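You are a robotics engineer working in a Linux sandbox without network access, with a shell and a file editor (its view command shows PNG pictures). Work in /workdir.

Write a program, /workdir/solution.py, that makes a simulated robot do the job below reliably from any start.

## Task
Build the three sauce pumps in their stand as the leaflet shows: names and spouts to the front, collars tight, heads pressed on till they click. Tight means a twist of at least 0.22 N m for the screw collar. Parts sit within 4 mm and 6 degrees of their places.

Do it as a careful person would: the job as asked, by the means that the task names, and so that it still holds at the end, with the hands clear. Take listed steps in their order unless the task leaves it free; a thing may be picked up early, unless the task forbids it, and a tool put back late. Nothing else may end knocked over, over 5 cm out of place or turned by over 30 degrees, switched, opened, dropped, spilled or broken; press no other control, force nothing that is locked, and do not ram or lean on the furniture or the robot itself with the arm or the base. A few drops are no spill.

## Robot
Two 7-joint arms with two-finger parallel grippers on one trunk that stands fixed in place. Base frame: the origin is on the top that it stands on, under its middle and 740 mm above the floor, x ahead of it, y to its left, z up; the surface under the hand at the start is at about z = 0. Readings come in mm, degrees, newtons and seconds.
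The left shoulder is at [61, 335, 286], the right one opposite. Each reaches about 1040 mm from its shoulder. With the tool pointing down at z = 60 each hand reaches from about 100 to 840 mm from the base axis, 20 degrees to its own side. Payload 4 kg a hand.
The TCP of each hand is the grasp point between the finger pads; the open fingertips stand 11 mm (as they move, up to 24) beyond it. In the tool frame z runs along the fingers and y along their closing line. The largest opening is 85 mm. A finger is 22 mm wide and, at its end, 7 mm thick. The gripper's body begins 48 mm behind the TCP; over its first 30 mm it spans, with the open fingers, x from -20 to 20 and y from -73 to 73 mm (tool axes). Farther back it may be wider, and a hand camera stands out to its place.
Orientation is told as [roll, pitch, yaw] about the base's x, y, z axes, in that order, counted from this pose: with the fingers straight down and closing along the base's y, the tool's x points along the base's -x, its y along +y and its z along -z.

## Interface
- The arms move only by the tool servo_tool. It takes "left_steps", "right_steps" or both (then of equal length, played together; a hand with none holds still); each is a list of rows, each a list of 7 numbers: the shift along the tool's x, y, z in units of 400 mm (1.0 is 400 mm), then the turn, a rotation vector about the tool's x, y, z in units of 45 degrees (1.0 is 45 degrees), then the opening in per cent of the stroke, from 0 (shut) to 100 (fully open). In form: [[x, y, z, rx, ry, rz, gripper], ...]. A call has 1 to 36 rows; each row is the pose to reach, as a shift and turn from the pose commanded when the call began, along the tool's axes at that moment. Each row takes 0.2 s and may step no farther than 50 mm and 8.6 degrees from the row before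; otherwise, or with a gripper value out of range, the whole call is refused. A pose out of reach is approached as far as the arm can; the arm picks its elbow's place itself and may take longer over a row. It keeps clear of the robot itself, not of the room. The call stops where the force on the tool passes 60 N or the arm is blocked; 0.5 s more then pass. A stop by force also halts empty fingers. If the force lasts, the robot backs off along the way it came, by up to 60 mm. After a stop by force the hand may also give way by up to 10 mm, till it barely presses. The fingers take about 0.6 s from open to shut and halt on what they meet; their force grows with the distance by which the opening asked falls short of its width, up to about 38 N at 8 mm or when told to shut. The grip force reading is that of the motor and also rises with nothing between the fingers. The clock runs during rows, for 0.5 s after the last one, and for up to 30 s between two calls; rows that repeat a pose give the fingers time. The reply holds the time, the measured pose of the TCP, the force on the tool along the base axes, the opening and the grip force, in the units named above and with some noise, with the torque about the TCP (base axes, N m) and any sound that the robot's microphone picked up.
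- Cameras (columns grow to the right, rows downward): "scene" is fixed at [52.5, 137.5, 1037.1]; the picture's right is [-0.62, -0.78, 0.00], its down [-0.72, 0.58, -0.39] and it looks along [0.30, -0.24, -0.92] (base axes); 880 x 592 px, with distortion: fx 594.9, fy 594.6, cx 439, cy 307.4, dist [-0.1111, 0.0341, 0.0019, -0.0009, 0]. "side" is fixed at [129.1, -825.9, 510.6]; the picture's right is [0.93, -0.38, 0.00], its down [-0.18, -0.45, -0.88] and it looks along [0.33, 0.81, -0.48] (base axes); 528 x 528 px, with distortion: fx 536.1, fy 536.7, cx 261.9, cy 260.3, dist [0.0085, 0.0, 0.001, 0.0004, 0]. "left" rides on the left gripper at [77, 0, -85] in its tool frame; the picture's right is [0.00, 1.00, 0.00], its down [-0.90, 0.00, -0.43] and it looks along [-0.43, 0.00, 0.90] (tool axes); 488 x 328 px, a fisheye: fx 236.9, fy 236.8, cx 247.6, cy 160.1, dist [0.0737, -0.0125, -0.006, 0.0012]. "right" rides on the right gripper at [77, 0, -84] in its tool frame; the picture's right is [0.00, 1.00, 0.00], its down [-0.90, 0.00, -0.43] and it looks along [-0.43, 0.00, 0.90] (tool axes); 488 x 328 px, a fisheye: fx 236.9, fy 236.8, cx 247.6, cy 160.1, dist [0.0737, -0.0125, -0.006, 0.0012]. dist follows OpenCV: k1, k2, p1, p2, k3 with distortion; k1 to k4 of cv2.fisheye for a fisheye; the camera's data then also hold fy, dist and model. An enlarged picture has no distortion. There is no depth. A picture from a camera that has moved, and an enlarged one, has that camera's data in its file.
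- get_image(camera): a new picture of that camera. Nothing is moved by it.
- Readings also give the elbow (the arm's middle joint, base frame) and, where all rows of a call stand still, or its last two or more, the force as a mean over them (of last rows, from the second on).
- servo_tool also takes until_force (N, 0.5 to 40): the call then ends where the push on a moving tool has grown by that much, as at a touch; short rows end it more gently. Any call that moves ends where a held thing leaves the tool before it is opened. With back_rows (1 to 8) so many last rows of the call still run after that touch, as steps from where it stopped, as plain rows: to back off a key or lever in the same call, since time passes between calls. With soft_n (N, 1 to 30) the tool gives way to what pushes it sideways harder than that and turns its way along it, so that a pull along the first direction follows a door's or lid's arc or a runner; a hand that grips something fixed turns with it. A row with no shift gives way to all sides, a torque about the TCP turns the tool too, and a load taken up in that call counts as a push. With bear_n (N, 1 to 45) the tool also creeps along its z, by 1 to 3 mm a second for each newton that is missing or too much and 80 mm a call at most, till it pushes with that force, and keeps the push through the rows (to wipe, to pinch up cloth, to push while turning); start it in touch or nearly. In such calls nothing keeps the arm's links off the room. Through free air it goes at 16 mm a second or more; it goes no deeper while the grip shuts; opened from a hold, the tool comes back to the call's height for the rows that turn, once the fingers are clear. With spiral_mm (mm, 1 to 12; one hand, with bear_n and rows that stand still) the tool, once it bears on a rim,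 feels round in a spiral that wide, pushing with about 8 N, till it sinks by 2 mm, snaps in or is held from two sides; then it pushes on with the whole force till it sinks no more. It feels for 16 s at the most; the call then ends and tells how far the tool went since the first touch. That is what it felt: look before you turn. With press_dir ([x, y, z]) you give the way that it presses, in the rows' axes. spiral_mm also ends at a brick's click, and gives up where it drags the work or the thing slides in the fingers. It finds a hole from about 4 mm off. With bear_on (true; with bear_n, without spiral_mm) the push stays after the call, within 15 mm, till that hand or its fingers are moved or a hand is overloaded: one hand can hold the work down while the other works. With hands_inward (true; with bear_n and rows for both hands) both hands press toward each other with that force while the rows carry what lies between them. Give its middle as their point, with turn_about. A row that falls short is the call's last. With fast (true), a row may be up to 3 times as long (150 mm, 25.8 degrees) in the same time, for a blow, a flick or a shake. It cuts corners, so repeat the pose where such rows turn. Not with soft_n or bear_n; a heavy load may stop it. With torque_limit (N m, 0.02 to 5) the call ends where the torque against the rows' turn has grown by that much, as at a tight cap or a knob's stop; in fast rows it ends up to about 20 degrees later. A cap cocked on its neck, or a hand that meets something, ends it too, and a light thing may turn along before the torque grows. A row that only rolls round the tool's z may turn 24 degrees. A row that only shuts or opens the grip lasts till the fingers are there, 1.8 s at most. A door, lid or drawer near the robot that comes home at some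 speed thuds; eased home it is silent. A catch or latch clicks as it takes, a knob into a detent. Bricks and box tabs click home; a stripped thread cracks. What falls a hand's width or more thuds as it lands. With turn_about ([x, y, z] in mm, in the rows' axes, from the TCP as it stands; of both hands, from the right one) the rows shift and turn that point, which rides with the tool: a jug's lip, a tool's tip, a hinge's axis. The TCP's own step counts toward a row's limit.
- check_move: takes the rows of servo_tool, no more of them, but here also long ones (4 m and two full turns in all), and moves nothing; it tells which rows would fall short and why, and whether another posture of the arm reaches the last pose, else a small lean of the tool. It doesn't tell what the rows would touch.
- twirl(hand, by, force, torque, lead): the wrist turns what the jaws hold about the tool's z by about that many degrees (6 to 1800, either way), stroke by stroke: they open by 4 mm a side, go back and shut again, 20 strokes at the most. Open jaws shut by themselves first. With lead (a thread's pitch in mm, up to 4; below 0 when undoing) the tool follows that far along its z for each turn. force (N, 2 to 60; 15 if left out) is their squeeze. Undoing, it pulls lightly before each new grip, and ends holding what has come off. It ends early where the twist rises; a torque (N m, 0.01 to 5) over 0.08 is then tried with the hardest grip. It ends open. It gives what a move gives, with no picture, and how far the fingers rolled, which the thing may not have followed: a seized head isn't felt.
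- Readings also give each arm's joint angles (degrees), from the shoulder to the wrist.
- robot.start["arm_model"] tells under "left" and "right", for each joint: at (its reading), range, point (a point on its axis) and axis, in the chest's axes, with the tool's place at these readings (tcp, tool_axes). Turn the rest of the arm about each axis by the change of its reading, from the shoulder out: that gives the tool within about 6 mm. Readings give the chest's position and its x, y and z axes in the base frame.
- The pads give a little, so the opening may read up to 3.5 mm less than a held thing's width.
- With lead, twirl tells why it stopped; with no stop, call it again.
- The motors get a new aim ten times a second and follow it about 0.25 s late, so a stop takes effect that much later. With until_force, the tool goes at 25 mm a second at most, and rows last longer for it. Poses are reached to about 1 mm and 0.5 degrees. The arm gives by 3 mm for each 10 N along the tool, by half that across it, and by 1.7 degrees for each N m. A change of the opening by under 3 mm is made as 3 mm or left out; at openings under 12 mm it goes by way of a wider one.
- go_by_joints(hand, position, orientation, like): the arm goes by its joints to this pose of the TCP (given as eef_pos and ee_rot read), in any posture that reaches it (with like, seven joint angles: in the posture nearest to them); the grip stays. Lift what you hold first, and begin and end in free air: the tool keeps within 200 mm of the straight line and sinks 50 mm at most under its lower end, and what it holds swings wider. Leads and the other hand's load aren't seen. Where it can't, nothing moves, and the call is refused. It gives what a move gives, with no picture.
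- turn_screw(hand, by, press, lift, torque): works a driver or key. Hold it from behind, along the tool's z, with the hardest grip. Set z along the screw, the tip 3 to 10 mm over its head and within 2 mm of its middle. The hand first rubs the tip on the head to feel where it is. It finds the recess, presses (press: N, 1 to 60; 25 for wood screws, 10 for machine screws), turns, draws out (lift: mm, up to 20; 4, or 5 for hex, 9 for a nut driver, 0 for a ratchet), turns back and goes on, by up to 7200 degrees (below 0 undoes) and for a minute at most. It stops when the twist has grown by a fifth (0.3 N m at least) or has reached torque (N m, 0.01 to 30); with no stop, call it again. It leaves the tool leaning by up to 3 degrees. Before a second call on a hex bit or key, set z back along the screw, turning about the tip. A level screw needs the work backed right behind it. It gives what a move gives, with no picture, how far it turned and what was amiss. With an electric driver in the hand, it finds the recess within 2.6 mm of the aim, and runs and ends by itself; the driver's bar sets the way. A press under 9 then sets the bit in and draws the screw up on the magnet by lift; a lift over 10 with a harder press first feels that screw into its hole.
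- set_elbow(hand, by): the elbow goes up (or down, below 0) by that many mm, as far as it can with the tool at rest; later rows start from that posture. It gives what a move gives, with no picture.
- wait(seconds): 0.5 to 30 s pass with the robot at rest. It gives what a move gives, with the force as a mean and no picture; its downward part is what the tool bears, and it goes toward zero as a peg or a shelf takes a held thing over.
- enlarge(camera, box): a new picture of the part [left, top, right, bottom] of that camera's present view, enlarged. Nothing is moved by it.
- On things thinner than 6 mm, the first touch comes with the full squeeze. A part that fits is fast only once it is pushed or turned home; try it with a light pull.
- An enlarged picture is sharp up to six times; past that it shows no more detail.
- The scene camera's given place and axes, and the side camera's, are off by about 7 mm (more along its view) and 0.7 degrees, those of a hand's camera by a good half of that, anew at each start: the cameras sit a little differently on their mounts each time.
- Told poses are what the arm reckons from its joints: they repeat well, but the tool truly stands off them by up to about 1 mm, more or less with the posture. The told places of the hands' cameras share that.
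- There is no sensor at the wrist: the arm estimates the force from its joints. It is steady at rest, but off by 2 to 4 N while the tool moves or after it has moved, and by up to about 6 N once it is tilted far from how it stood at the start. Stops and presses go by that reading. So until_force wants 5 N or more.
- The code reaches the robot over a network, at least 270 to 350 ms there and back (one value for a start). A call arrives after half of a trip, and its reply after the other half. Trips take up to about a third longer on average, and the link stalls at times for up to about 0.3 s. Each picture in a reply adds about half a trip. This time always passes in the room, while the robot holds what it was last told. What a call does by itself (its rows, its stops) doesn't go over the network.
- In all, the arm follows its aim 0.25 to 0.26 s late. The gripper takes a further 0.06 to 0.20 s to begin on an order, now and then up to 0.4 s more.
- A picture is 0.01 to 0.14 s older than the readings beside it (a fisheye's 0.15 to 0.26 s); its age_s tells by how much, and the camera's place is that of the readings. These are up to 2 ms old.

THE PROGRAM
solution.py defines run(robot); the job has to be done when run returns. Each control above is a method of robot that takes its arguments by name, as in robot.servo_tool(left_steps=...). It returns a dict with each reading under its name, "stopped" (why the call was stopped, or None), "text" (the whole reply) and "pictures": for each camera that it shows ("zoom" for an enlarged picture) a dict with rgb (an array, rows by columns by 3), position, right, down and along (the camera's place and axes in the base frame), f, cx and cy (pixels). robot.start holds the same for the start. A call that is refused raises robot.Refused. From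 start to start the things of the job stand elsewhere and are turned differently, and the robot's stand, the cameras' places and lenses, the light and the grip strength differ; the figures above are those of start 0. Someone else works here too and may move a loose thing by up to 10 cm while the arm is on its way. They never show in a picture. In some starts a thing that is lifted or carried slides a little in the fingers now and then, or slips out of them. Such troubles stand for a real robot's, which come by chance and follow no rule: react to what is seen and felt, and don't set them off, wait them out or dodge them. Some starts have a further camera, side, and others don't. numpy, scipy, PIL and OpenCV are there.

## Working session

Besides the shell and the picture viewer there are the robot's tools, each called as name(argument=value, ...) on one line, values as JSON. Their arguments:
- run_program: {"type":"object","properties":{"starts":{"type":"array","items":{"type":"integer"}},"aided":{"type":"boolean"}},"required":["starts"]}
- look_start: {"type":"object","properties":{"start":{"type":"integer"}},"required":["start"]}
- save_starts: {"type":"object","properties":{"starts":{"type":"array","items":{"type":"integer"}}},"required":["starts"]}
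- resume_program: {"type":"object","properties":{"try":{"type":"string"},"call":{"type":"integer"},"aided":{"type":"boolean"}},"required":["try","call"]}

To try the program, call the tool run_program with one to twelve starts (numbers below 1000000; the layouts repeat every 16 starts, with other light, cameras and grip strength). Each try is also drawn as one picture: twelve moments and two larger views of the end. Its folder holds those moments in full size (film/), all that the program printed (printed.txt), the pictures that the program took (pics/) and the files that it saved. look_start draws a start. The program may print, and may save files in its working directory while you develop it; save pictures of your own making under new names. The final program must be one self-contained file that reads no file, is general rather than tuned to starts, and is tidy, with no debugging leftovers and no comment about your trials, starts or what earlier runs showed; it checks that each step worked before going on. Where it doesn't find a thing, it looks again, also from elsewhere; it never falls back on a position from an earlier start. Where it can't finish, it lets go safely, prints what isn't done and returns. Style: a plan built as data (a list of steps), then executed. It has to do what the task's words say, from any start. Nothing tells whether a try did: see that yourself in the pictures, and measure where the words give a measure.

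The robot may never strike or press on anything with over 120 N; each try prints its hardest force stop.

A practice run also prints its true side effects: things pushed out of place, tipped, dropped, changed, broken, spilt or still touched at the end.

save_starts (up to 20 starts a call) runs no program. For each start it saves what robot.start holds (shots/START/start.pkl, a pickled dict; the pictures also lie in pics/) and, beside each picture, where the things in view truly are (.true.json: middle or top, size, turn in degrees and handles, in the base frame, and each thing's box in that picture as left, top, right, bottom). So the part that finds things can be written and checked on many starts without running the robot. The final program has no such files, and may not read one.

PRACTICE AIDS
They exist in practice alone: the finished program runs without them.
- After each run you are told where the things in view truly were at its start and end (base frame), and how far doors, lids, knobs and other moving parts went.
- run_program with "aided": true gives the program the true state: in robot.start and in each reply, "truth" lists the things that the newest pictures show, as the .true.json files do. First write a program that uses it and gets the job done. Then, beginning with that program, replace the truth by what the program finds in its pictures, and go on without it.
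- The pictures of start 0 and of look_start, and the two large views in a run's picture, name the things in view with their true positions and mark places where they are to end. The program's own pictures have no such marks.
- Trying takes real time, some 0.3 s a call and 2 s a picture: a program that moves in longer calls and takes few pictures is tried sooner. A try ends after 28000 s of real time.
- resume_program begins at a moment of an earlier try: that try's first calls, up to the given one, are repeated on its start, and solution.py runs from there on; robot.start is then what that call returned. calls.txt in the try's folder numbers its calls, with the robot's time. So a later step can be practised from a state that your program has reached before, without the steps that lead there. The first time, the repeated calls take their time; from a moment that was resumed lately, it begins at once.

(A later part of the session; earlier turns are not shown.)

```bash
cd /workdir; cat dev/src/c_seek.py dev/src/c_sfind.py dev/src/d_kin.py dev/src/e_room.py
```

```text
class Sweep:
    """Edge directions in level planes over a square of the table, merged from several views."""

    def __init__(self, views, centre, half, cell):
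        self.views, self.cell, self.planes = views, cell, {}
        self.corner, self.size = np.asarray(centre[:2]) - half, cv2.getOptimalDFTSize(int(2 * half / cell))

    def plane(self, z):
        """The spectrum of the edge directions at one height, as complex numbers of double angle."""
        if z not in self.planes:
            total, weights = np.zeros((self.size,) * 2, np.complex64), np.zeros((self.size,) * 2, np.float32)
            grid = np.array([[self.cell, 0, self.corner[0]], [0, self.cell, self.corner[1]], [0, 0, z], [0, 0, 1]])
            for view in self.views:
                warp = np.c_[np.diag([view.f, view.f, 0])[:, :2], [*view.centre, 1]] @ inv(view.pose)[:3] @ grid
                level = lambda image, size: cv2.warpPerspective(
                    image, warp, size, flags=cv2.INTER_LINEAR | cv2.WARP_INVERSE_MAP)
                depth = np.float32(warp[2, 2] + warp[2, 0] * np.arange(self.size)
                                   + warp[2, 1] * np.arange(self.size)[:, None])
                valid = cv2.erode(level(view.clear(), depth.shape), None, iterations=2) * (depth > 40) * (depth < 900)
                x, y, width, height = cv2.boundingRect(valid)
                if min(width, height) < 5:
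                    continue
                cut = np.s_[y:y + height, x:x + width]
                pixels = view.f * self.cell / np.maximum(depth[cut], 40)
                blur = float(np.median(pixels)) / 2
                tones = cv2.GaussianBlur(view.packed, (0, 0), blur) if blur > 0.8 else view.packed
                tones = level(tones, (x + width, y + height))[cut] / View.STEPS
                slope = cv2.Sobel(tones, -1, 1, 0, scale=1 / 8) + 1j * cv2.Sobel(tones, -1, 0, 1, scale=1 / 8)
                energy = (np.abs(slope) ** 2).sum(2)
                weight = valid[cut] * np.minimum(pixels, 1.5) ** 2
                total[cut] += weight * (slope ** 2).sum(2) / (
                    (energy + cv2.dilate(energy, None)) / 2 + 9 * view.noise ** 2 * np.minimum(pixels, 2) ** 2)
                weights[cut] += weight
            self.planes[z] = fft.fft2(total / (weights + 0.1))
        return self.planes[z]

    def search(self, kind, rest, count):
        """The likeliest poses of a part that lies as `rest` does, anywhere and at any yaw."""
        eye, model = moved(inv(rest), np.array([1, 2, 3000.0])), Part(kind, rest)
        found = [solid.edges(eye, self.cell) for solid in model.solids if solid.drawn]
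        points, tangents = (np.vstack(column) for column in zip(*found))
        seen = ~np.any([solid.hides(points, eye) for solid in model.solids if not solid.hollow], axis=0)
        points, tangents = moved(rest, points[seen]), tangents[seen] @ rest[:3, :3].T
        spots, lines = points @ [1, 1j, 0] / self.cell, -(tangents @ [1, 1j, 0]) ** 2
        levels = np.rint(points[:, 2] / 3).astype(int) * 3
        period = SYMMETRY[kind] if abs(rest[2, 2]) > 0.99 else 360
        yaws = np.linspace(0, period, int(np.radians(period) * np.abs(spots).max() / 2.5) + 1, endpoint=False)
        best, best_yaw = np.full((self.size,) * 2, -1.0), np.zeros((self.size,) * 2)
        for yaw in yaws:
            turn, spectrum = np.exp(1j * np.radians(yaw)), 0
            for z in np.unique(levels):
                stencil, at = np.zeros((self.size,) * 2, np.complex64), spots[levels == z] * turn
                cells = tuple(np.rint([at.imag, at.real]).astype(int) % self.size)
                np.add.at(stencil, cells, lines[levels == z] * turn ** 2)
                spectrum = spectrum + self.plane(z) * fft.fft2(stencil).conj()
            score = fft.ifft2(spectrum).real / len(points)
            best_yaw[score > best], best = yaw, np.maximum(best, score)
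        rows, columns = np.nonzero(best == cv2.dilate(best, None, iterations=int(10 / self.cell)))
        order = np.argsort(-best[rows, columns])[:count]
        return [Part(kind, frame(*(self.corner + self.cell * np.array([column, row])), yaw=best_yaw[row, column])
                     @ rest, best[row, column]) for row, column in zip(rows[order], columns[order])]


def tint(part, views, parts=()):
    """A part's median brightness, redness and blueness, less those of the table round it."""
    surface = part.cloud(3 * step_for(part))
    middle = surface.mean(0) * [1, 1, 0]
    spokes = surface * [1, 1, 0] - middle
    ground = middle + spokes + 25 * unit(spokes)
    tints, weights = [], []
    for view in views:
        own, around_it = (points[view.shows(points, {part, *parts})] for points in (surface, ground))
        if min(len(own), len(around_it)) > 5:
            tones = [np.median(view.tones(view.project(points))[:, 0], axis=0)
                     for points in (own, around_it)]
            tints.append(tones[0] - tones[1])
            weights.append(len(own) * view.f / norm(view.pose[:3, 3] - middle))
    return np.average(tints, axis=0, weights=weights) if tints else np.zeros(3)


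@dataclass(frozen=True)
class Stock:
    """How many of a kind the kit has, and what tells one from the things round it."""
    count: int
    cell: float
    score: float
    light: tuple = (-9, 9)


STOCK = {"pan": Stock(1, 3, 0.3, (-9, -0.15)), "crock": Stock(3, 1.5, 0.3), "barrel rack": Stock(1, 3, 0.35),
         "full rack": Stock(1, 3, 0.28), "collar": Stock(3, 1.5, 0.36, (-9, -0.2)),
         "barrel": Stock(3, 1.5, 0.34, (-0.35, 9)), "head": Stock(3, 1.5, 0.34, (-9, -0.2)),
         "plunger": Stock(3, 1.0, 0.34, (-0.35, 9))}
SAUCES = {"steak": (-0.47, 0.1, -0.05), "chili": (-0.4, 0.63, 0.05), "mustard": (-0.15, 0.05, -0.65)}
RACKED, NAME_BAND = 5.0, (28, 54)


def find(kind, sweep, known, rests=(frame(),)):
    """Parts of a kind that a sweep shows and that aren't known yet, the clearest first."""
    stock, found = STOCK[kind], []
    leaflets = [part for part in known if part.kind == "leaflet"]
    candidates = [best_fit(part, sweep.views, [other for other in known if part.share_in(other) == 0],
                           look_alikes(part), reaches=(4, 2, 2))
                  for rest in rests for part in sweep.search(kind, rest, stock.count + 5)]
    for part in sorted(candidates, key=lambda part: -part.score):
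        part.tone = tint(part, sweep.views, known)
        if is_likely(part, [*known, *found]) and not any(lies_behind(part, leaflet) for leaflet in leaflets):
            part.name = min(SAUCES, key=lambda sauce: norm(part.tone - SAUCES[sauce])) if kind == "crock" else kind
            found.append(part)
    return found


def is_faint(part):
    """Whether a part is hard to make out: a lying plunger mirrors the table."""
    return part.kind == "plunger" and lean_of(part.pose) > 60


def look_alikes(part):
    """A part's pose and those it may be mistaken for: a lying plunger's length is all one, but for its stem."""
    if not is_faint(part):
        return [part.pose]
    return [part.pose @ frame(z=shift) @ flip for shift in (0, 8, -8) for flip in (frame(), frame(z=50, roll=180))]


def is_likely(part, known):
    """Whether a fitted part is clear enough, as light as its kind, and in a place of its own."""
    stock = STOCK[part.kind]
    return (part.score > stock.score and stock.light[0] < part.tone[0] < stock.light[1]
            and all(part.share_in(other) + other.share_in(part) < 0.3 for other in known))


def find_at(part, views, known, poses):
    """Copies of a part that the views show at or near some poses."""
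    copies = [best_fit(part, views, known, near(pose, 4), freedom=UPRIGHT) for pose in poses]
    return [copy for copy in copies if copy.score > 0.5 and is_likely(replace(copy, tone=tint(copy, views, known)), [])]


def likeness(part, tones):
    """How like a part some tones are, counted from the usual one. A black part takes its hue from what it lies on."""
    if STOCK[part.kind].light[1] < 0:
        return np.clip(-2 * tones[:, 0] - 0.6, 0, 1)
    return np.exp(-(norm((tones - part.tone) * [0.6, 1, 1], axis=1) / 0.3) ** 2)


def likeness_map(part, views, known, corner, cell):
    """For a block of cells over the table, how well the views agree that a part's tone is there."""
    votes, counts = np.zeros((2, 91, 91, 30))
    for view, level in itertools.product(views, range(votes.shape[2])):
        spots = corner + cell * np.insert(np.indices(votes.shape[:2]).reshape(2, -1).T, 2, level, axis=1)
        seen = view.shows(spots, known)
        if seen.sum() > 300:
            tones = view.tones(view.project(spots))[:, 0]
            votes[..., level] += (seen * likeness(part, tones - np.median(tones[seen], axis=0))).reshape(91, 91)
            counts[..., level] += seen.reshape(91, 91)
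    return (votes / (counts + 1)) ** 2


def find_fallen(part, views, known, room):
    """Copies of a part that has come to rest anyhow near where it was: found by its tone, then by its edges."""
    cell, corner = 4.0, np.r_[part.pose[:2, 3] - 180, 2]
    chances = likeness_map(part, views, known, corner, cell)
    blobs = ndimage.gaussian_filter(chances, 2, mode="constant")
    spots = corner + cell * np.argwhere((blobs == ndimage.maximum_filter(blobs, 9)) & (blobs > 0.01))
    spots = sorted(spots[room.fall(spots[:, None]) < 60],
                   key=lambda spot: -blobs[tuple(np.int32((spot - corner) / cell))])
    surface, random, found = cloud_of(part.solids, 6), np.random.default_rng(), []
    for spot in spots[:3]:
        poses = np.tile(np.eye(4), (4000, 1, 1))
        poses[:, :3, :3] = Rotation.random(len(poses), random).as_matrix()
        poses[:, :3, 3] = random.normal(spot, 8, (len(poses), 3)) - poses[:, :3, :3] @ surface.mean(0)
        clouds = np.array([moved(pose, surface) for pose in poses])
        falls = np.outer(room.fall(clouds), [0, 0, 1])
        poses[:, :3, 3] -= falls
        merit = ndimage.map_coordinates(chances, ((clouds - falls[:, None] - corner) / cell).T, order=1).mean(0)
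        found.append(fit_at_rest(part, views, known, poses[np.argsort(-merit)[:40]], room))
    return [copy for copy in found if is_likely(copy, known)]


def find_rolled(part, views, known, room):
    """A copy of a sighted part, fitted as if it lay along the same line, but rolled over or propped up."""
    surface, flatter = part.cloud(6), np.array([1, 1, 0.8])
    x, y, z = unit(np.linalg.eigh(np.cov((surface * flatter).T))[1][:, -1] / flatter)
    line = frame(*surface.mean(0), *np.degrees([np.arctan2(y, x), -np.arcsin(z)]))
    poses = [line @ frame(pitch=pitch, roll=roll) @ inv(line) @ part.pose
             for pitch in (0, 18, -18) for roll in range(0, 360, 30)]
    starts = [raised(pose, -room.fall(replace(part, pose=pose).cloud(3))) for pose in poses]
    return fit_at_rest(part, views, known, starts, room)


def fit_at_rest(part, views, known, starts, room):
    """A copy of a part, fitted in any attitude in which it rests on something; a round one with its x downward."""
    rough = best_fit(part, views, known, starts, room.bears, freedom=FREE, reaches=(9, 7, 5, 4, 3, 2, 1.5))
    found = best_fit(part, views, known, tilted(rough.pose), room.bears, freedom=FREE, reaches=(6, 4, 2.5, 1.5, 1.5))
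    if part.kind in ROUND:
        found.pose = found.pose @ frame(yaw=np.degrees(np.arctan2(-found.pose[2, 1], -found.pose[2, 0])))
    return found


def lies_behind(part, leaflet):
    x, y = (inv(leaflet.pose) @ part.pose)[:2, 3]
    return x < (0 if abs(y) < leaflet.solids[0].half_y else -Room.WALL_DEPTH)


def find_stand(views, centre=(400, -200), half=700):
    """The stand: pale, and bluer than the table all over. Its pockets alone would fit either way round."""
    stands = [Part("stand", found.pose @ flip, name="stand")
              for found in Sweep(views, centre, half, 4).search("stand", frame(), 4)
              for flip in (frame(), frame(2 * POCKET_X, yaw=180))]
    for stand in stands:
        fit([stand], views, reaches=(8, 5, 3, 2))
    return max(stands, key=lambda stand: stand.score + 0.5 * tint(stand, views)[2])


def find_leaflet(stand, views):
    """The leaflet, which leans back behind the stand. Its panels alone would also fit a column aside."""
    starts = [frame(stand.pose[0, 3] + x, stand.pose[1, 3] + y, yaw=180)
              for x in (80, 105, 130, 155) for y in (-75, -45, -15, 15, 45, 75)]
    leaflet = best_fit(Part("leaflet", None, name="leaflet"), views, [stand], starts, reaches=(20, 12, 7, 4))
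    for shifts in ((-COLUMN, 0, COLUMN), (-7, 0, 7)):
        starts = [leaflet.pose @ frame(x, y, yaw=yaw) for x in (-6, 0, 6) for y in shifts for yaw in (-2, 0, 2)]
        leaflet = best_fit(leaflet, views, [stand], starts, reaches=(10, 6, 4, 3, 2))
    return leaflet


def find_kit(stand, views):
    """Everything of the kit that the views show round the stand."""
    kit = [stand, find_leaflet(stand, views)]
    sweeps = {cell: Sweep(views, stand.pose[:2, 3] - [30, 0], 540, cell) for cell in (1.5, 3)}
    for kind, stock in STOCK.items():
        for part in find(kind, sweeps[stock.cell], kit) if kind != "plunger" else ():
            if sum(other.name == part.name for other in kit) < (1 if kind == "crock" else stock.count):
                kit.append(part)
    for rack in [part for part in kit if part.kind == "full rack"]:
        rack.kind = rack.name = "plunger rack"
        kit += [Part("plunger", rack.pose @ frame(0, y, RACKED), 0.5, "plunger") for y in (-66, 0, 66)]
    return kit


def lettering(face, view, parts):
    """How strongly a crock's face, given as the crock's frame turned to it, shows upright strokes."""
    grid = np.stack(np.meshgrid(28.0, np.arange(-19, 19, 0.4), np.arange(*NAME_BAND, 0.8)), -1)[:, 0]
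    points = moved(face, grid)
    if view.shows(points[::4, ::3].reshape(-1, 3), parts).mean() < 0.7:
        return np.nan
    patch = cv2.GaussianBlur(view.tones(view.project(points)), (0, 0), 1.2)
    return float(np.median(np.abs(patch[3:] - patch[:-3]).sum(2).max(1)))


# ---------------------------------------------------------------------------- kinematics

SHOULDER = {"left": np.array([60.0, 330.0, 285.8]), "right": np.array([60.0, -330.0, 285.8])}
JOINT_SIGNS = {"left": np.array([-1, 1, 1, 1, 1, 1, 1]), "right": np.array([1, 1, -1, 1, -1, 1, -1])}
UPPER_ARM, FOREARM, HAND = 420.8, 314.4, 309.5
UPPER_ARM_LEAN = 12.0  # an upper arm that stands steeper than this tends to twist in long moves
JOINT_RANGE = np.array([[-150, 150], [-40, 110], [-90, 90], [14, 142], [-120, 120], [12, 113],
                        [-166, 166]])
PARKED_ARM = {"left": ("right", (0.28, -0.1, 0.95)), "right": ("left", (0.28, 0.1, 0.95))}
ARM_GAP = 103.0  # a wrist gets no nearer than this to the axis of the other, parked upper arm


def wrists_of(poses):
    poses = np.reshape(poses, (-1, 4, 4))
    return poses[:, :3, 3] - HAND * poses[:, :3, 2]


def posture(side, poses):
    """Joint angles that reach tool poses with the elbow straight above the arm's line."""
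    poses = np.reshape(poses, (-1, 4, 4))
    wrist = wrists_of(poses) - SHOULDER[side]
    reach = norm(wrist, axis=1)
    swing = np.arctan2(wrist[:, 1], wrist[:, 0])
    bend = np.arccos(np.clip((reach ** 2 - UPPER_ARM ** 2 - FOREARM ** 2)
                             / (2 * UPPER_ARM * FOREARM), -1, 1))
    lift = np.arccos(wrist[:, 2] / reach) - np.arctan2(FOREARM * np.sin(bend),
                                                       UPPER_ARM + FOREARM * np.cos(bend))
    forearm = Rotation.from_euler("ZY", np.c_[swing, lift + bend]).as_matrix()
    hand = forearm.transpose(0, 2, 1) @ poses[:, :3, :3]
    return np.degrees(np.c_[swing, lift, 0 * lift, bend, np.arctan2(hand[:, 1, 2], hand[:, 0, 2]),
                            np.arccos(np.clip(hand[:, 2, 2], -1, 1)),
                            np.arctan2(-hand[:, 2, 1], hand[:, 2, 0])])


def ease(side, poses):
    """For each tool pose, how many degrees the tightest joint has to spare; fewer close to the other arm."""
    joints, (other, axis) = posture(side, poses), PARKED_ARM[side]
    gap = norm(np.cross(wrists_of(poses) - SHOULDER[other], axis), axis=1) - ARM_GAP
    return np.c_[joints - JOINT_RANGE[:, 0], JOINT_RANGE[:, 1] - joints, gap / 3].min(axis=1)


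def around(side, bearing, radius, height, turn=90):
    """A tool pose that points down, in polar coordinates about a shoulder."""
    return frame(*SHOULDER[side][:2], yaw=bearing) @ frame(radius, 0, height, turn) @ DOWN


def polar(side, pose):
    """A tool pose as bearing, radius, height, lean (two numbers) and unwrapped wrist roll."""
    x, y = pose[:2, 3] - SHOULDER[side][:2]
    bearing = np.degrees(np.arctan2(y, x))
    local = frame(yaw=-bearing) @ pose
    lean = unit(np.cross([0, 0, -1], local[:3, 2])) * (180 - lean_of(local))
    roll = -yaw_of(twist([0, 0, 0, *-lean]) @ local @ DOWN) + 180
    wrist = posture(side, pose)[0, 6]
    return np.array([bearing, np.hypot(x, y), pose[2, 3], *lean[:2], wrist + wrap(roll - wrist)])


def from_polar(side, values):
    bearing, radius, height, lean_x, lean_y, roll = values
    return (frame(*SHOULDER[side][:2], yaw=bearing) @ twist([radius, 0, height, lean_x, lean_y, 0])
            @ frame(yaw=180 - roll) @ DOWN)


def between(start, goal, step=40.0, turn=7.5):
    """Poses along the straight line to a goal, without the start."""
    motion = motion_of(inv(start) @ goal)
    count = int(max(1, np.ceil(norm(motion[:3]) / step), np.ceil(norm(motion[3:]) / turn)))
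    return [start @ twist(motion * (i + 1) / count) for i in range(count)]


# --------------------------------------------------------------------------- free space

class Room:
    """A map of how high things stand. Ground beyond the kit may hold things of unknown shape."""

    CELL, CORNER, SIZE = 2.0, np.array([-300.0, -1200.0]), (700, 1150)
    MARGINS = (1, 2, 4, 8, 14)
    STRANGE_HEIGHT, LEAFLET_HEIGHT, LEAFLET_DEPTH, WALL_DEPTH = 180.0, 275.0, 140.0, 188.0
    ROBOT = (rod(72, 0, 400, place=(60, 330)), rod(72, 0, 400, place=(60, -330)), Solid(90, 75, 0, 400, 45))

    def __init__(self, parts, worktop):
        ground = np.stack(np.indices(self.SIZE), -1) * self.CELL + self.CORNER
        height, robot = np.zeros((2, *self.SIZE), np.float32)
        for part in parts:
            points = part.cloud(1.4)
            np.maximum.at(height, self.cells(points), points[:, 2])
        robot[self.cells(cloud_of(self.ROBOT, 5))] = self.ROBOT[0].z1
        robot = cv2.morphologyEx(robot, cv2.MORPH_CLOSE, np.ones((5, 5)))
        self.from_robot = self.distance_to(robot > 0) - self.distance_to(robot == 0)
        leaflet = next((part.pose for part in parts if part.kind == "leaflet"), None)
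        if leaflet is None:
            height = np.maximum(height, self.LEAFLET_HEIGHT)
            self.depth = self.beyond = np.zeros(self.SIZE, np.float32)
        else:
            self.depth = (leaflet[:2, 3] - ground) @ leaflet[:2, 0]
            height[self.depth > self.WALL_DEPTH] = 2000
            inside = np.zeros(self.SIZE, np.uint8)
            kit = np.vstack([worktop, *(part.cloud(100) for part in parts if part.kind == "stand" or not len(worktop))])
            cv2.fillConvexPoly(inside, cv2.convexHull(np.int32(np.c_[self.cells(kit)][:, ::-1])), 1)
            self.beyond = self.distance_to(inside)
        self.strange = np.where(self.depth > 0, self.LEAFLET_HEIGHT, self.STRANGE_HEIGHT)
        discs = (cv2.getStructuringElement(cv2.MORPH_ELLIPSE, (m | 1, m | 1)) for m in self.MARGINS)
        self.heights, self.ground = [cv2.dilate(height, disc) for disc in discs], cv2.erode(height, np.ones((5, 5)))

    def distance_to(self, cells):
        return cv2.distanceTransform(np.uint8(cells == 0), cv2.DIST_L2, 3) * self.CELL

    def space(self, spots):
        """How far spots on the table are from the nearest thing, and from unknown ground."""
        return self.distance_to((self.heights[0] > 0) | (self.beyond > 40) | (self.from_robot < 0))[self.cells(spots)]

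    def cells(self, points):
        index = np.clip(np.rint((points[..., :2] - self.CORNER) / self.CELL), 0, np.subtract(self.SIZE, 1))
        return index[..., 0].astype(int), index[..., 1].astype(int)

    def gap(self, points):
        """The widest of the margins that all points keep from known things; 0 if they touch."""
        cells = self.cells(points)
        return max([m for m, height in zip(self.MARGINS, self.heights)
                    if (points[..., 2] > height[cells] + 1.5).all() and self.from_robot[cells].min() > 0], default=0)

    def fall(self, points):
        """How far the points can sink together till one of them rests on something. They may brush a wall."""
        return (points[..., 2] - self.ground[self.cells(points)]).min(axis=-1)

    def bears(self, part):
        return -6 < self.fall(part.cloud(3)) < 9

    def risk(self, points):
        """How far the points reach out over unknown ground, toward the wall or toward the robot."""
        cells = self.cells(points)
        return max((self.beyond[cells] * (points[..., 2] < self.strange[cells])).max(),
                   2 * (self.depth[cells].max() - self.LEAFLET_DEPTH), 2 * (35 - self.from_robot[cells].min()))

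    def lift(self, points):
        """How far the points have to be raised to pass well over everything."""
        cells = self.cells(points)
        floor = np.maximum(self.heights[-1][cells], (self.beyond[cells] > 60) * self.strange[cells])
        return (floor + 14 - points[..., 2]).max(axis=-1)


def paths(side, start, goal):
    """Some ways over the table from one tool pose to another, the plainest first."""
    ends = polar(side, start), polar(side, goal)
    span = np.abs(ends[1] - ends[0])
    count = 2 * int(max(np.hypot(span[1], np.radians(span[0]) * max(ends[0][1], ends[1][1])) / 42,
                        np.hypot(abs((ends[1] - ends[0])[[0, 5]] @ [1, -1]), norm(span[3:5])) / 8) + 1)
    share = np.linspace(0, 1, count + 1)
    midway = np.minimum(1, 4 * np.minimum(share, 1 - share))
    arc = ends[0] + np.outer(share, ends[1] - ends[0])
    chord, tucked, bowed = arc.copy(), arc.copy(), arc.copy()
    x, y = (start[:2, 3] + np.outer(share, (goal - start)[:2, 3]) - SHOULDER[side][:2]).T
    for values, ahead in ((chord, x), (bowed, x + midway * (290 - x))):
        values[:, 0], values[:, 1] = np.degrees(np.arctan2(y, ahead)), np.hypot(ahead, y)
    tucked[:, 1] += midway * (360 - arc[:, 1])
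    for turning in (share, np.clip(2 * share - 0.5, 0, 1), np.minimum(2 * share, 1), np.maximum(2 * share - 1, 0)):
        for values in (chord, arc, tucked, bowed):
            values[:, 3:] = ends[0][3:] + np.outer(turning, (ends[1] - ends[0])[3:])
            yield np.array([from_polar(side, row) for row in values])


def route(side, start, goal, room, body, extra, lowest, step):
    """Tool poses from start to goal: up, over as low as is clear, and down. None if there is no way."""
    options = []
    for detour, poses in enumerate(paths(side, start, goal)):
        points = np.array([moved(pose, body) for pose in poses])
        need = np.maximum(poses[:, 2, 3] + room.lift(points) + extra, lowest)
        apart = np.abs(np.subtract.outer(*[np.arange(len(poses))] * 2))
        need = np.r_[start[2, 3], (need - 30 * np.maximum(apart - 1, 0)).max(1), goal[2, 3]]
        poses[:, 2, 3] = np.minimum(np.maximum.accumulate(need), np.maximum.accumulate(need[::-1])[::-1])[1:-1]
        spare, aloof = ease(side, poses).min(), room.from_robot[room.cells(points)].min(axis=1)
        if spare > min(0, ease(side, start)[0]) - 3 and aloof.min() > min(8, aloof[0], aloof[-1]) - 4:
            steep, squeeze = max(UPPER_ARM_LEAN - posture(side, poses)[:, 1].min(), 0), max(35 - aloof.min(), 0)
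            options.append((poses[:, 2, 3].max() + 12 * detour + 3 * squeeze + 5 * steep - 3 * min(spare, 10),
                            detour, poses))
    if not options:
        return None
    corners = [start, *min(options)[2][::2], goal]
    return [pose for a, b in zip(corners, corners[1:]) if norm(motion_of(inv(a) @ b)) > 0.5
            for pose in between(a, b, step, 8.4)]
```

```bash
cd /workdir; cat dev/src/f_arm.py dev/src/g_hold.py
```

```text
# ---------------------------------------------------------------------------------- arms

STROKE, SLIDE, CRUISE = 85.0, 16.0, 130.0
TRAVEL_STEP, CARRYING_STEP = 48.0, 26.0


class Setback(Exception):
    """An attempt has failed; the step may be tried again."""


class Blocked(Setback):
    """An arm did not get to a pose."""


class Arm:
    """One arm with its gripper and its camera. grasp is the tool's pose in its load's frame."""

    def __init__(self, robot, side):
        self.robot, self.side, self.readings = robot, side, robot.start
        self.opening = STROKE
        self.lens = robot.start["pictures"][side]
        camera = np.eye(4)
        camera[:3] = np.array([self.lens[key] for key in ("right", "down", "along", "position")]).T
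        self.camera, self.mount = inv(self.pose) @ camera, np.eye(4)
        self.load, self.grasp = None, None

    def reading(self, name):
        return np.array(self.readings[f"{self.side}_{name}"], float)

    @property
    def pose(self):
        return frame(*self.reading("eef_pos"), *self.reading("ee_rot")[::-1]) @ DOWN

    @property
    def width(self):
        return float(self.reading("width"))

    @property
    def heard_click(self):
        return any(sound in self.readings["text"] for sound in ("snap", "click"))

    @property
    def body(self):
        """Points on the hand and on what it holds, in the tool frame."""
        points = [cloud_of(gripper(round(self.width)), 12)]
        if self.load is None:
            return np.vstack([*points, cloud_of(gripper(round(self.opening)), 12)])
        return np.vstack([*points, moved(inv(self.grasp), cloud_of(self.load.solids, 12))])

    def distance(self, goal):
        """How far the tool is from a pose, with a degree counted as a millimetre."""
        return norm(motion_of(inv(goal) @ self.pose))

    def call(self, control, **arguments):
        """Uses a control of the robot; returns why it stopped early, if it did."""
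        try:
            self.readings = getattr(self.robot, control)(**arguments)
        except self.robot.Refused as refusal:
            raise Setback(f"{control} was refused: {refusal}") from None
        if self.load is not None:
            self.load.pose = self.pose @ inv(self.grasp)
            if self.width < 1.2 or "left the tool" in (self.readings["stopped"] or ""):
                self.load.score, self.load = 0, None
                raise Setback("it slipped from the fingers")
        return self.readings["stopped"]

    def follow(self, poses, **options):
        base, stopped = self.pose, None
        while poses and not stopped:
            motions = list(itertools.takewhile(lambda motion: norm(motion[3:]) < 160,
                                               (motion_of(inv(base) @ pose) for pose in poses[:36])))
            rows = [[*(motion[:3] / 400).tolist(), *(motion[3:] / 45).tolist(),
                     float(100 * self.opening / STROKE)] for motion in motions]
            stopped = self.call("servo_tool", **{f"{self.side}_steps": rows}, **options)
            base, poses = poses[len(rows) - 1], poses[len(rows):]
            if poses and self.distance(base) > 25:
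                return stopped or "out of reach"
        return stopped

    def line(self, goal, step=30.0, **options):
        return self.follow(between(self.pose, goal, step), **options)

    def shift(self, offset):
        return self.line(frame(*offset) @ self.pose)

    def open(self, opening):
        self.opening = float(np.clip(opening, 0, STROKE))
        return self.follow([self.pose])

    def travel(self, goal, room):
        far, laden = norm((goal - self.pose)[:2, 3]) > 100, self.load is not None
        poses = route(self.side, self.pose, goal, room, self.body, SLIDE * (far and laden),
                      CRUISE * (far and not laden), CARRYING_STEP if laden else TRAVEL_STEP)
        if poses is None:
            raise Blocked(f"the {self.side} arm finds no clear way")
        stopped = self.follow(poses)
        if not stopped and 3 < self.distance(goal) < 25:
            stopped = self.line(goal)
        if stopped or self.distance(goal) > 8:
            self.straighten()
            raise Blocked(f"the {self.side} arm stopped on its way: {stopped or 'out of reach'}")
        if abs(self.reading("joint angles")[2]) > 35 and abs(posture(self.side, goal)[0, 6]) < 140:
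            self.call("set_elbow", hand=self.side, by=300)

    def straighten(self):
        """Rises clear of the table, drawing in where it can't, and takes the usual posture if the arm is twisted."""
        for _ in range(4):
            self.shift([0, 0, max(340 - self.pose[2, 3], 0)])
            if self.pose[2, 3] > 300:
                break
            inward = unit((around(self.side, 0, 340, 0) - self.pose)[:2, 3])
            self.line(frame(*70 * inward) @ self.pose, 8, until_force=10)
        usual = JOINT_SIGNS[self.side] * posture(self.side, self.pose)[0]
        if np.abs(self.reading("joint angles") - usual)[:4].max() > 55:
            bearing, radius = polar(self.side, self.pose)[:2]
            self.shift(frame(yaw=bearing)[:3, 0] * (370 - radius))
            goal = around(self.side, bearing, 370, 340)
            self.call("go_by_joints", hand=self.side, position=goal[:3, 3].tolist(),
                      orientation=[0.0, 0.0, float(yaw_of(goal @ DOWN))],
                      like=(JOINT_SIGNS[self.side] * posture(self.side, goal)[0]).tolist())

    def align(self, goal, height):
        """Comes down toward this height over a goal in short moves, each mending the last one's error."""
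        for extra in (9, 6, 4, 2, 0):
            if self.line(raised(goal, height + extra), 5, until_force=8):
                return
            if extra < 9 and norm((self.pose - goal)[:2, 3]) < 0.45:
                return

    def lower(self, goal, beyond=0.0):
        """Comes down on a goal till it touches something; returns the height that is left."""
        self.line(raised(goal, -beyond), 3, until_force=7)
        return (self.pose - goal)[2, 3]

    def feel_round(self):
        """Bears down lightly and feels round for the hole under the load."""
        self.follow([self.pose] * 2, bear_n=10, spiral_mm=4, press_dir=(-self.pose[2, :3]).tolist())

    def press(self, goal, force):
        """Pushes straight down to a goal and a little more, with at most this force, then eases off.

        Returns the height that is left, and whether a click was heard.
        """
        start, rest = self.pose, self.reading("contact_force")
        ordered, clicked, firm = np.zeros(3), False, 0
        while firm < 3 and -ordered[2] < 60:
            push, error = self.reading("contact_force") - rest, (goal - self.pose)[:3, 3]
            if push[2] > force or error[2] > 3:
                break
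            offset = np.r_[np.clip(0.6 * error[:2] + 0.25 * push[:2], -2, 2), -2.5]
            ordered += offset
            stopped = self.shift(offset)
            clicked |= self.heard_click
            firm += (self.pose - goal)[2, 3] < 1.5
            if stopped:
                return (self.pose - goal)[2, 3], clicked
        left = (self.pose - goal)[2, 3]
        self.line(frame(*((self.pose - start)[:3, 3] - ordered)) @ self.pose, 8)
        return left, clicked or self.heard_click

    def picture(self, box):
        picture = self.robot.enlarge(camera=self.side, box=[int(v) for v in box])["pictures"]["zoom"]
        return View(picture, self.mount, self.pose, self.width)

    def look(self, points, margin=12):
        """An enlarged picture round some points of the room."""
        local = moved(inv(self.pose @ self.camera @ self.mount), points)
        angle = np.arctan2(norm(local[:, :2], axis=1), local[:, 2])[:, None]
        bent = angle * np.polyval([*self.lens["dist"][::-1], 1], np.minimum(angle, 1.3) ** 2)
        size = np.array(self.lens["rgb"].shape[1::-1])
        pixels = np.clip(unit(local[:, :2]) * bent * self.lens["f"] + [self.lens["cx"], self.lens["cy"]], 0, size)
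        side = np.clip(np.ptp(pixels, axis=0).max() + 2 * margin, 80, size.min())
        corner = np.clip((pixels.min(0) + pixels.max(0) - side) / 2, 0, size - side)
        return self.picture([*corner, *(corner + side)])


# -------------------------------------------------------------------------------- grasps

def both_ways(*angles):
    return tuple(dict.fromkeys(sign * angle for angle in angles for sign in (1, -1)))


ALL_ROUND = tuple(range(0, 360, 15))
LEANS = both_ways(0, 12, 24, 36, 45, 57, 78, 90, 123, 135)


@dataclass(frozen=True)
class Hold:
    """How a kind of part is gripped and set in.

    It is gripped at one of its points, at one of its turns, leans and rolls, with the fingertips
    at most one of its bites past that point. Within span of their middle, they stay at least lowest
    over its foot. Its foot ends at the height seat in the stand. Counted from there, it meets its
    hole's rim at entry, may halt at perch till it is made fast, is felt into its hole if it stops
    above snag, and may be let go below loose. It comes down run_up in front of its place. A shift
    in the fingers counts as seen if it exceeds blur.
    """
    height: float
    width: float
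    points: tuple
    lowest: float
    turns: tuple
    seat: float
    entry: float
    perch: float = 0.0
    snag: float = 3.5
    loose: float = 3.5
    run_up: float = 0.0
    blur: float = 2.5
    span: float = 11.0
    leans: tuple = LEANS
    rolls: tuple = (0,)
    bites: tuple = (16,)


HOLDS = {
    "crock": Hold(78, 56, ((0, 0, 50),), 34, (0, 90, 180, 270), seat=POCKET_FLOOR, entry=18),
    "barrel": Hold(90, 19.4, ((0, 0, 84),), 72.5, ALL_ROUND, seat=18, entry=68),
    "collar": Hold(17, 47, ((0, 0, 9),), 2.5, ALL_ROUND, seat=75.5, entry=19, perch=4.4, snag=8, loose=8),
    "plunger": Hold(50, 12, ((0, 0, 27),), 24.5, ALL_ROUND, seat=88, entry=20, perch=17.5, snag=19, loose=19, span=5),
    "head": Hold(21, 26, ((0, 0, 10), (5, 0, 10), (-5, 0, 10)), 3, (0, 180, -15, 15, 165, 195, -30, 30, 150, 210),
                 seat=130, entry=8, perch=7.3, snag=10.8, loose=10.8),
    "pan": Hold(18, 3, tuple(itertools.product((18.4, -18.4), (44, -44, 38, -38, 50, -50), (13,))), 8.7, (90, 270),
                seat=RECESS_FLOOR, entry=10, snag=1.5, loose=9, run_up=25, blur=12),
}


def makeshift(kind, width, points, leans, **others):
    """A hold that only serves to lay a fallen part down more handily."""
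    return kind, replace(HOLDS[kind], width=width, points=points, lowest=-99, leans=both_ways(*leans),
                         bites=(16, 8, 5.5, 3.5), **others)


MAKESHIFTS = (makeshift("barrel", 22, ((0, 0, 47),), (78, 90, 112, 135)),
              makeshift("barrel", 8, ((0, 0, 12),), (45, 57, 68, 78, 90, 112)),
              makeshift("collar", 47, ((0, 0, 9),), (0, 24, 90, 156, 180)),
              makeshift("plunger", 12, ((0, 0, 10), (0, 0, 22)), (57, 78, 90, 102, 123)),
              makeshift("plunger", 50, tuple(itertools.product(both_ways(0, 7), both_ways(0, 7), (25,))), (0,),
                        rolls=(90, -90)),
              makeshift("head", 26, ((0, 0, 10),), (0, 24, 156, 180)),
              makeshift("head", 21, ((0, 0, 10.5),), (0, 15), rolls=(90, -90)),
              makeshift("head", 7.5, ((26, 0, 13.8), (40, 0, 13.6)), (0, 20), turns=(0, 180), rolls=ALL_ROUND))


def grasps_of(part, hold):
    """Tool poses in the part's frame, each as deep as the part and the table allow, with a cost."""
    for point, turn, lean, roll in itertools.product(hold.points, hold.turns, hold.leans, hold.rolls):
        centred = frame(*point, turn, lean, roll) @ DOWN
        tool = part.pose @ centred
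        floors = [(tool, 2.2, 11), (centred, hold.lowest, hold.span)][:1 + (abs(lean) <= 90)]
        depth = min((pose[2, 3] - floor - span * abs(pose[2, 0])) / max(-pose[2, 2], 0.1)
                    for pose, floor, span in floors)
        if depth > -6 and tool[2, 2] < -0.5 and abs(tool[2, 1]) < 0.5:
            cost = (180 - lean_of(tool)) / 2 + 60 * abs(tool[2, 1]) + 2 * min(norm(point[:2]), 5)
            for bite in sorted({min(depth, bite) for bite in hold.bites}):
                yield centred @ frame(z=bite - fingertip(hold.width)), cost + min(depth, 16) - bite


def strain(side, tool, body, room, rise=0.0):
    """How awkward a tool pose is, for the arm and among the things; infinite if it can't be taken."""
    spare = ease(side, [tool, raised(tool, rise)]).min()
    if spare < 2:
        return np.inf
    points = moved(tool, body)
    gap, roll = room.gap(points), abs(posture(side, tool)[0, 6])
    return 60 / spare + 40 / gap + room.risk(points) / 4 + max(roll - 125, 0) / 3 if gap else np.inf


def transfers(side, part, hold, goals, room):
    """The ways to carry a part to one of some goals, as (cost, opening, grasp, goal)."""
    known = {}
    wide, narrow = ((hold.width + extra, np.vstack([cloud_of(gripper(round(hold.width + e)), 10) for e in (0, extra)]))
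                    for extra in (18, 9))
    for grasp, cost in grasps_of(part, hold):
        taking, opening = min((strain(side, part.pose @ grasp, hand, room, 70) + 3 * rank, opening)
                              for rank, (opening, hand) in enumerate((wide, narrow)))
        for goal in goals if taking < np.inf else ():
            tool = goal @ grasp
            key = (np.round(tool, 1) + 0).tobytes()
            if key not in known and tool[2, 2] < -0.5:
                known[key] = (strain(side, tool, narrow[1], room, hold.entry + 40)
                              + abs(posture(side, tool)[0, 6]) / 60)
            if known.get(key, np.inf) < np.inf:
                yield cost + taking + known[key], opening, grasp, goal


def pushes(side, part, before, after, length=60):
    """The ways to slide a part with the shut fingertips, as (cost, start, end), in the room with and without it."""
    points, hand = part.cloud(5), cloud_of(gripper(0), 10)
    base = points[points[:, 2] < points[:, 2].min() + 15]
    for heading in ALL_ROUND:
        track = frame(*base.mean(0)[:2], yaw=heading)
        behind = moved(inv(track), base)[:, 0].min() - 15
        space = [min(np.percentile(after.space(points + way * track[:3, 0]), 8), 40) for way in (length / 2, length)]
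        for offset, turn, lean in itertools.product(both_ways(0, 7), (0, 90, 180, 270), both_ways(0, 12, 25)):
            tools = [track @ frame(behind + way, offset, 3 + abs(lean) / 5, turn, lean) @ DOWN @ frame(z=-fingertip(0))
                     for way in np.linspace(0, length + 8, 4)]
            if all(space) and strain(side, tools[0], hand, before, 70) < np.inf:
                cost = max(strain(side, tool, hand, after, 70) for tool in tools)
                yield cost + 2 * abs(offset) - sum(space), tools[0], tools[-1]


def alike(kind, pose):
    """The poses in which a part looks the same as in this one."""
    period = 360 if kind == "crock" else SYMMETRY[kind] or 15
    return [pose @ frame(yaw=yaw) for yaw in range(0, 360, period)]
```

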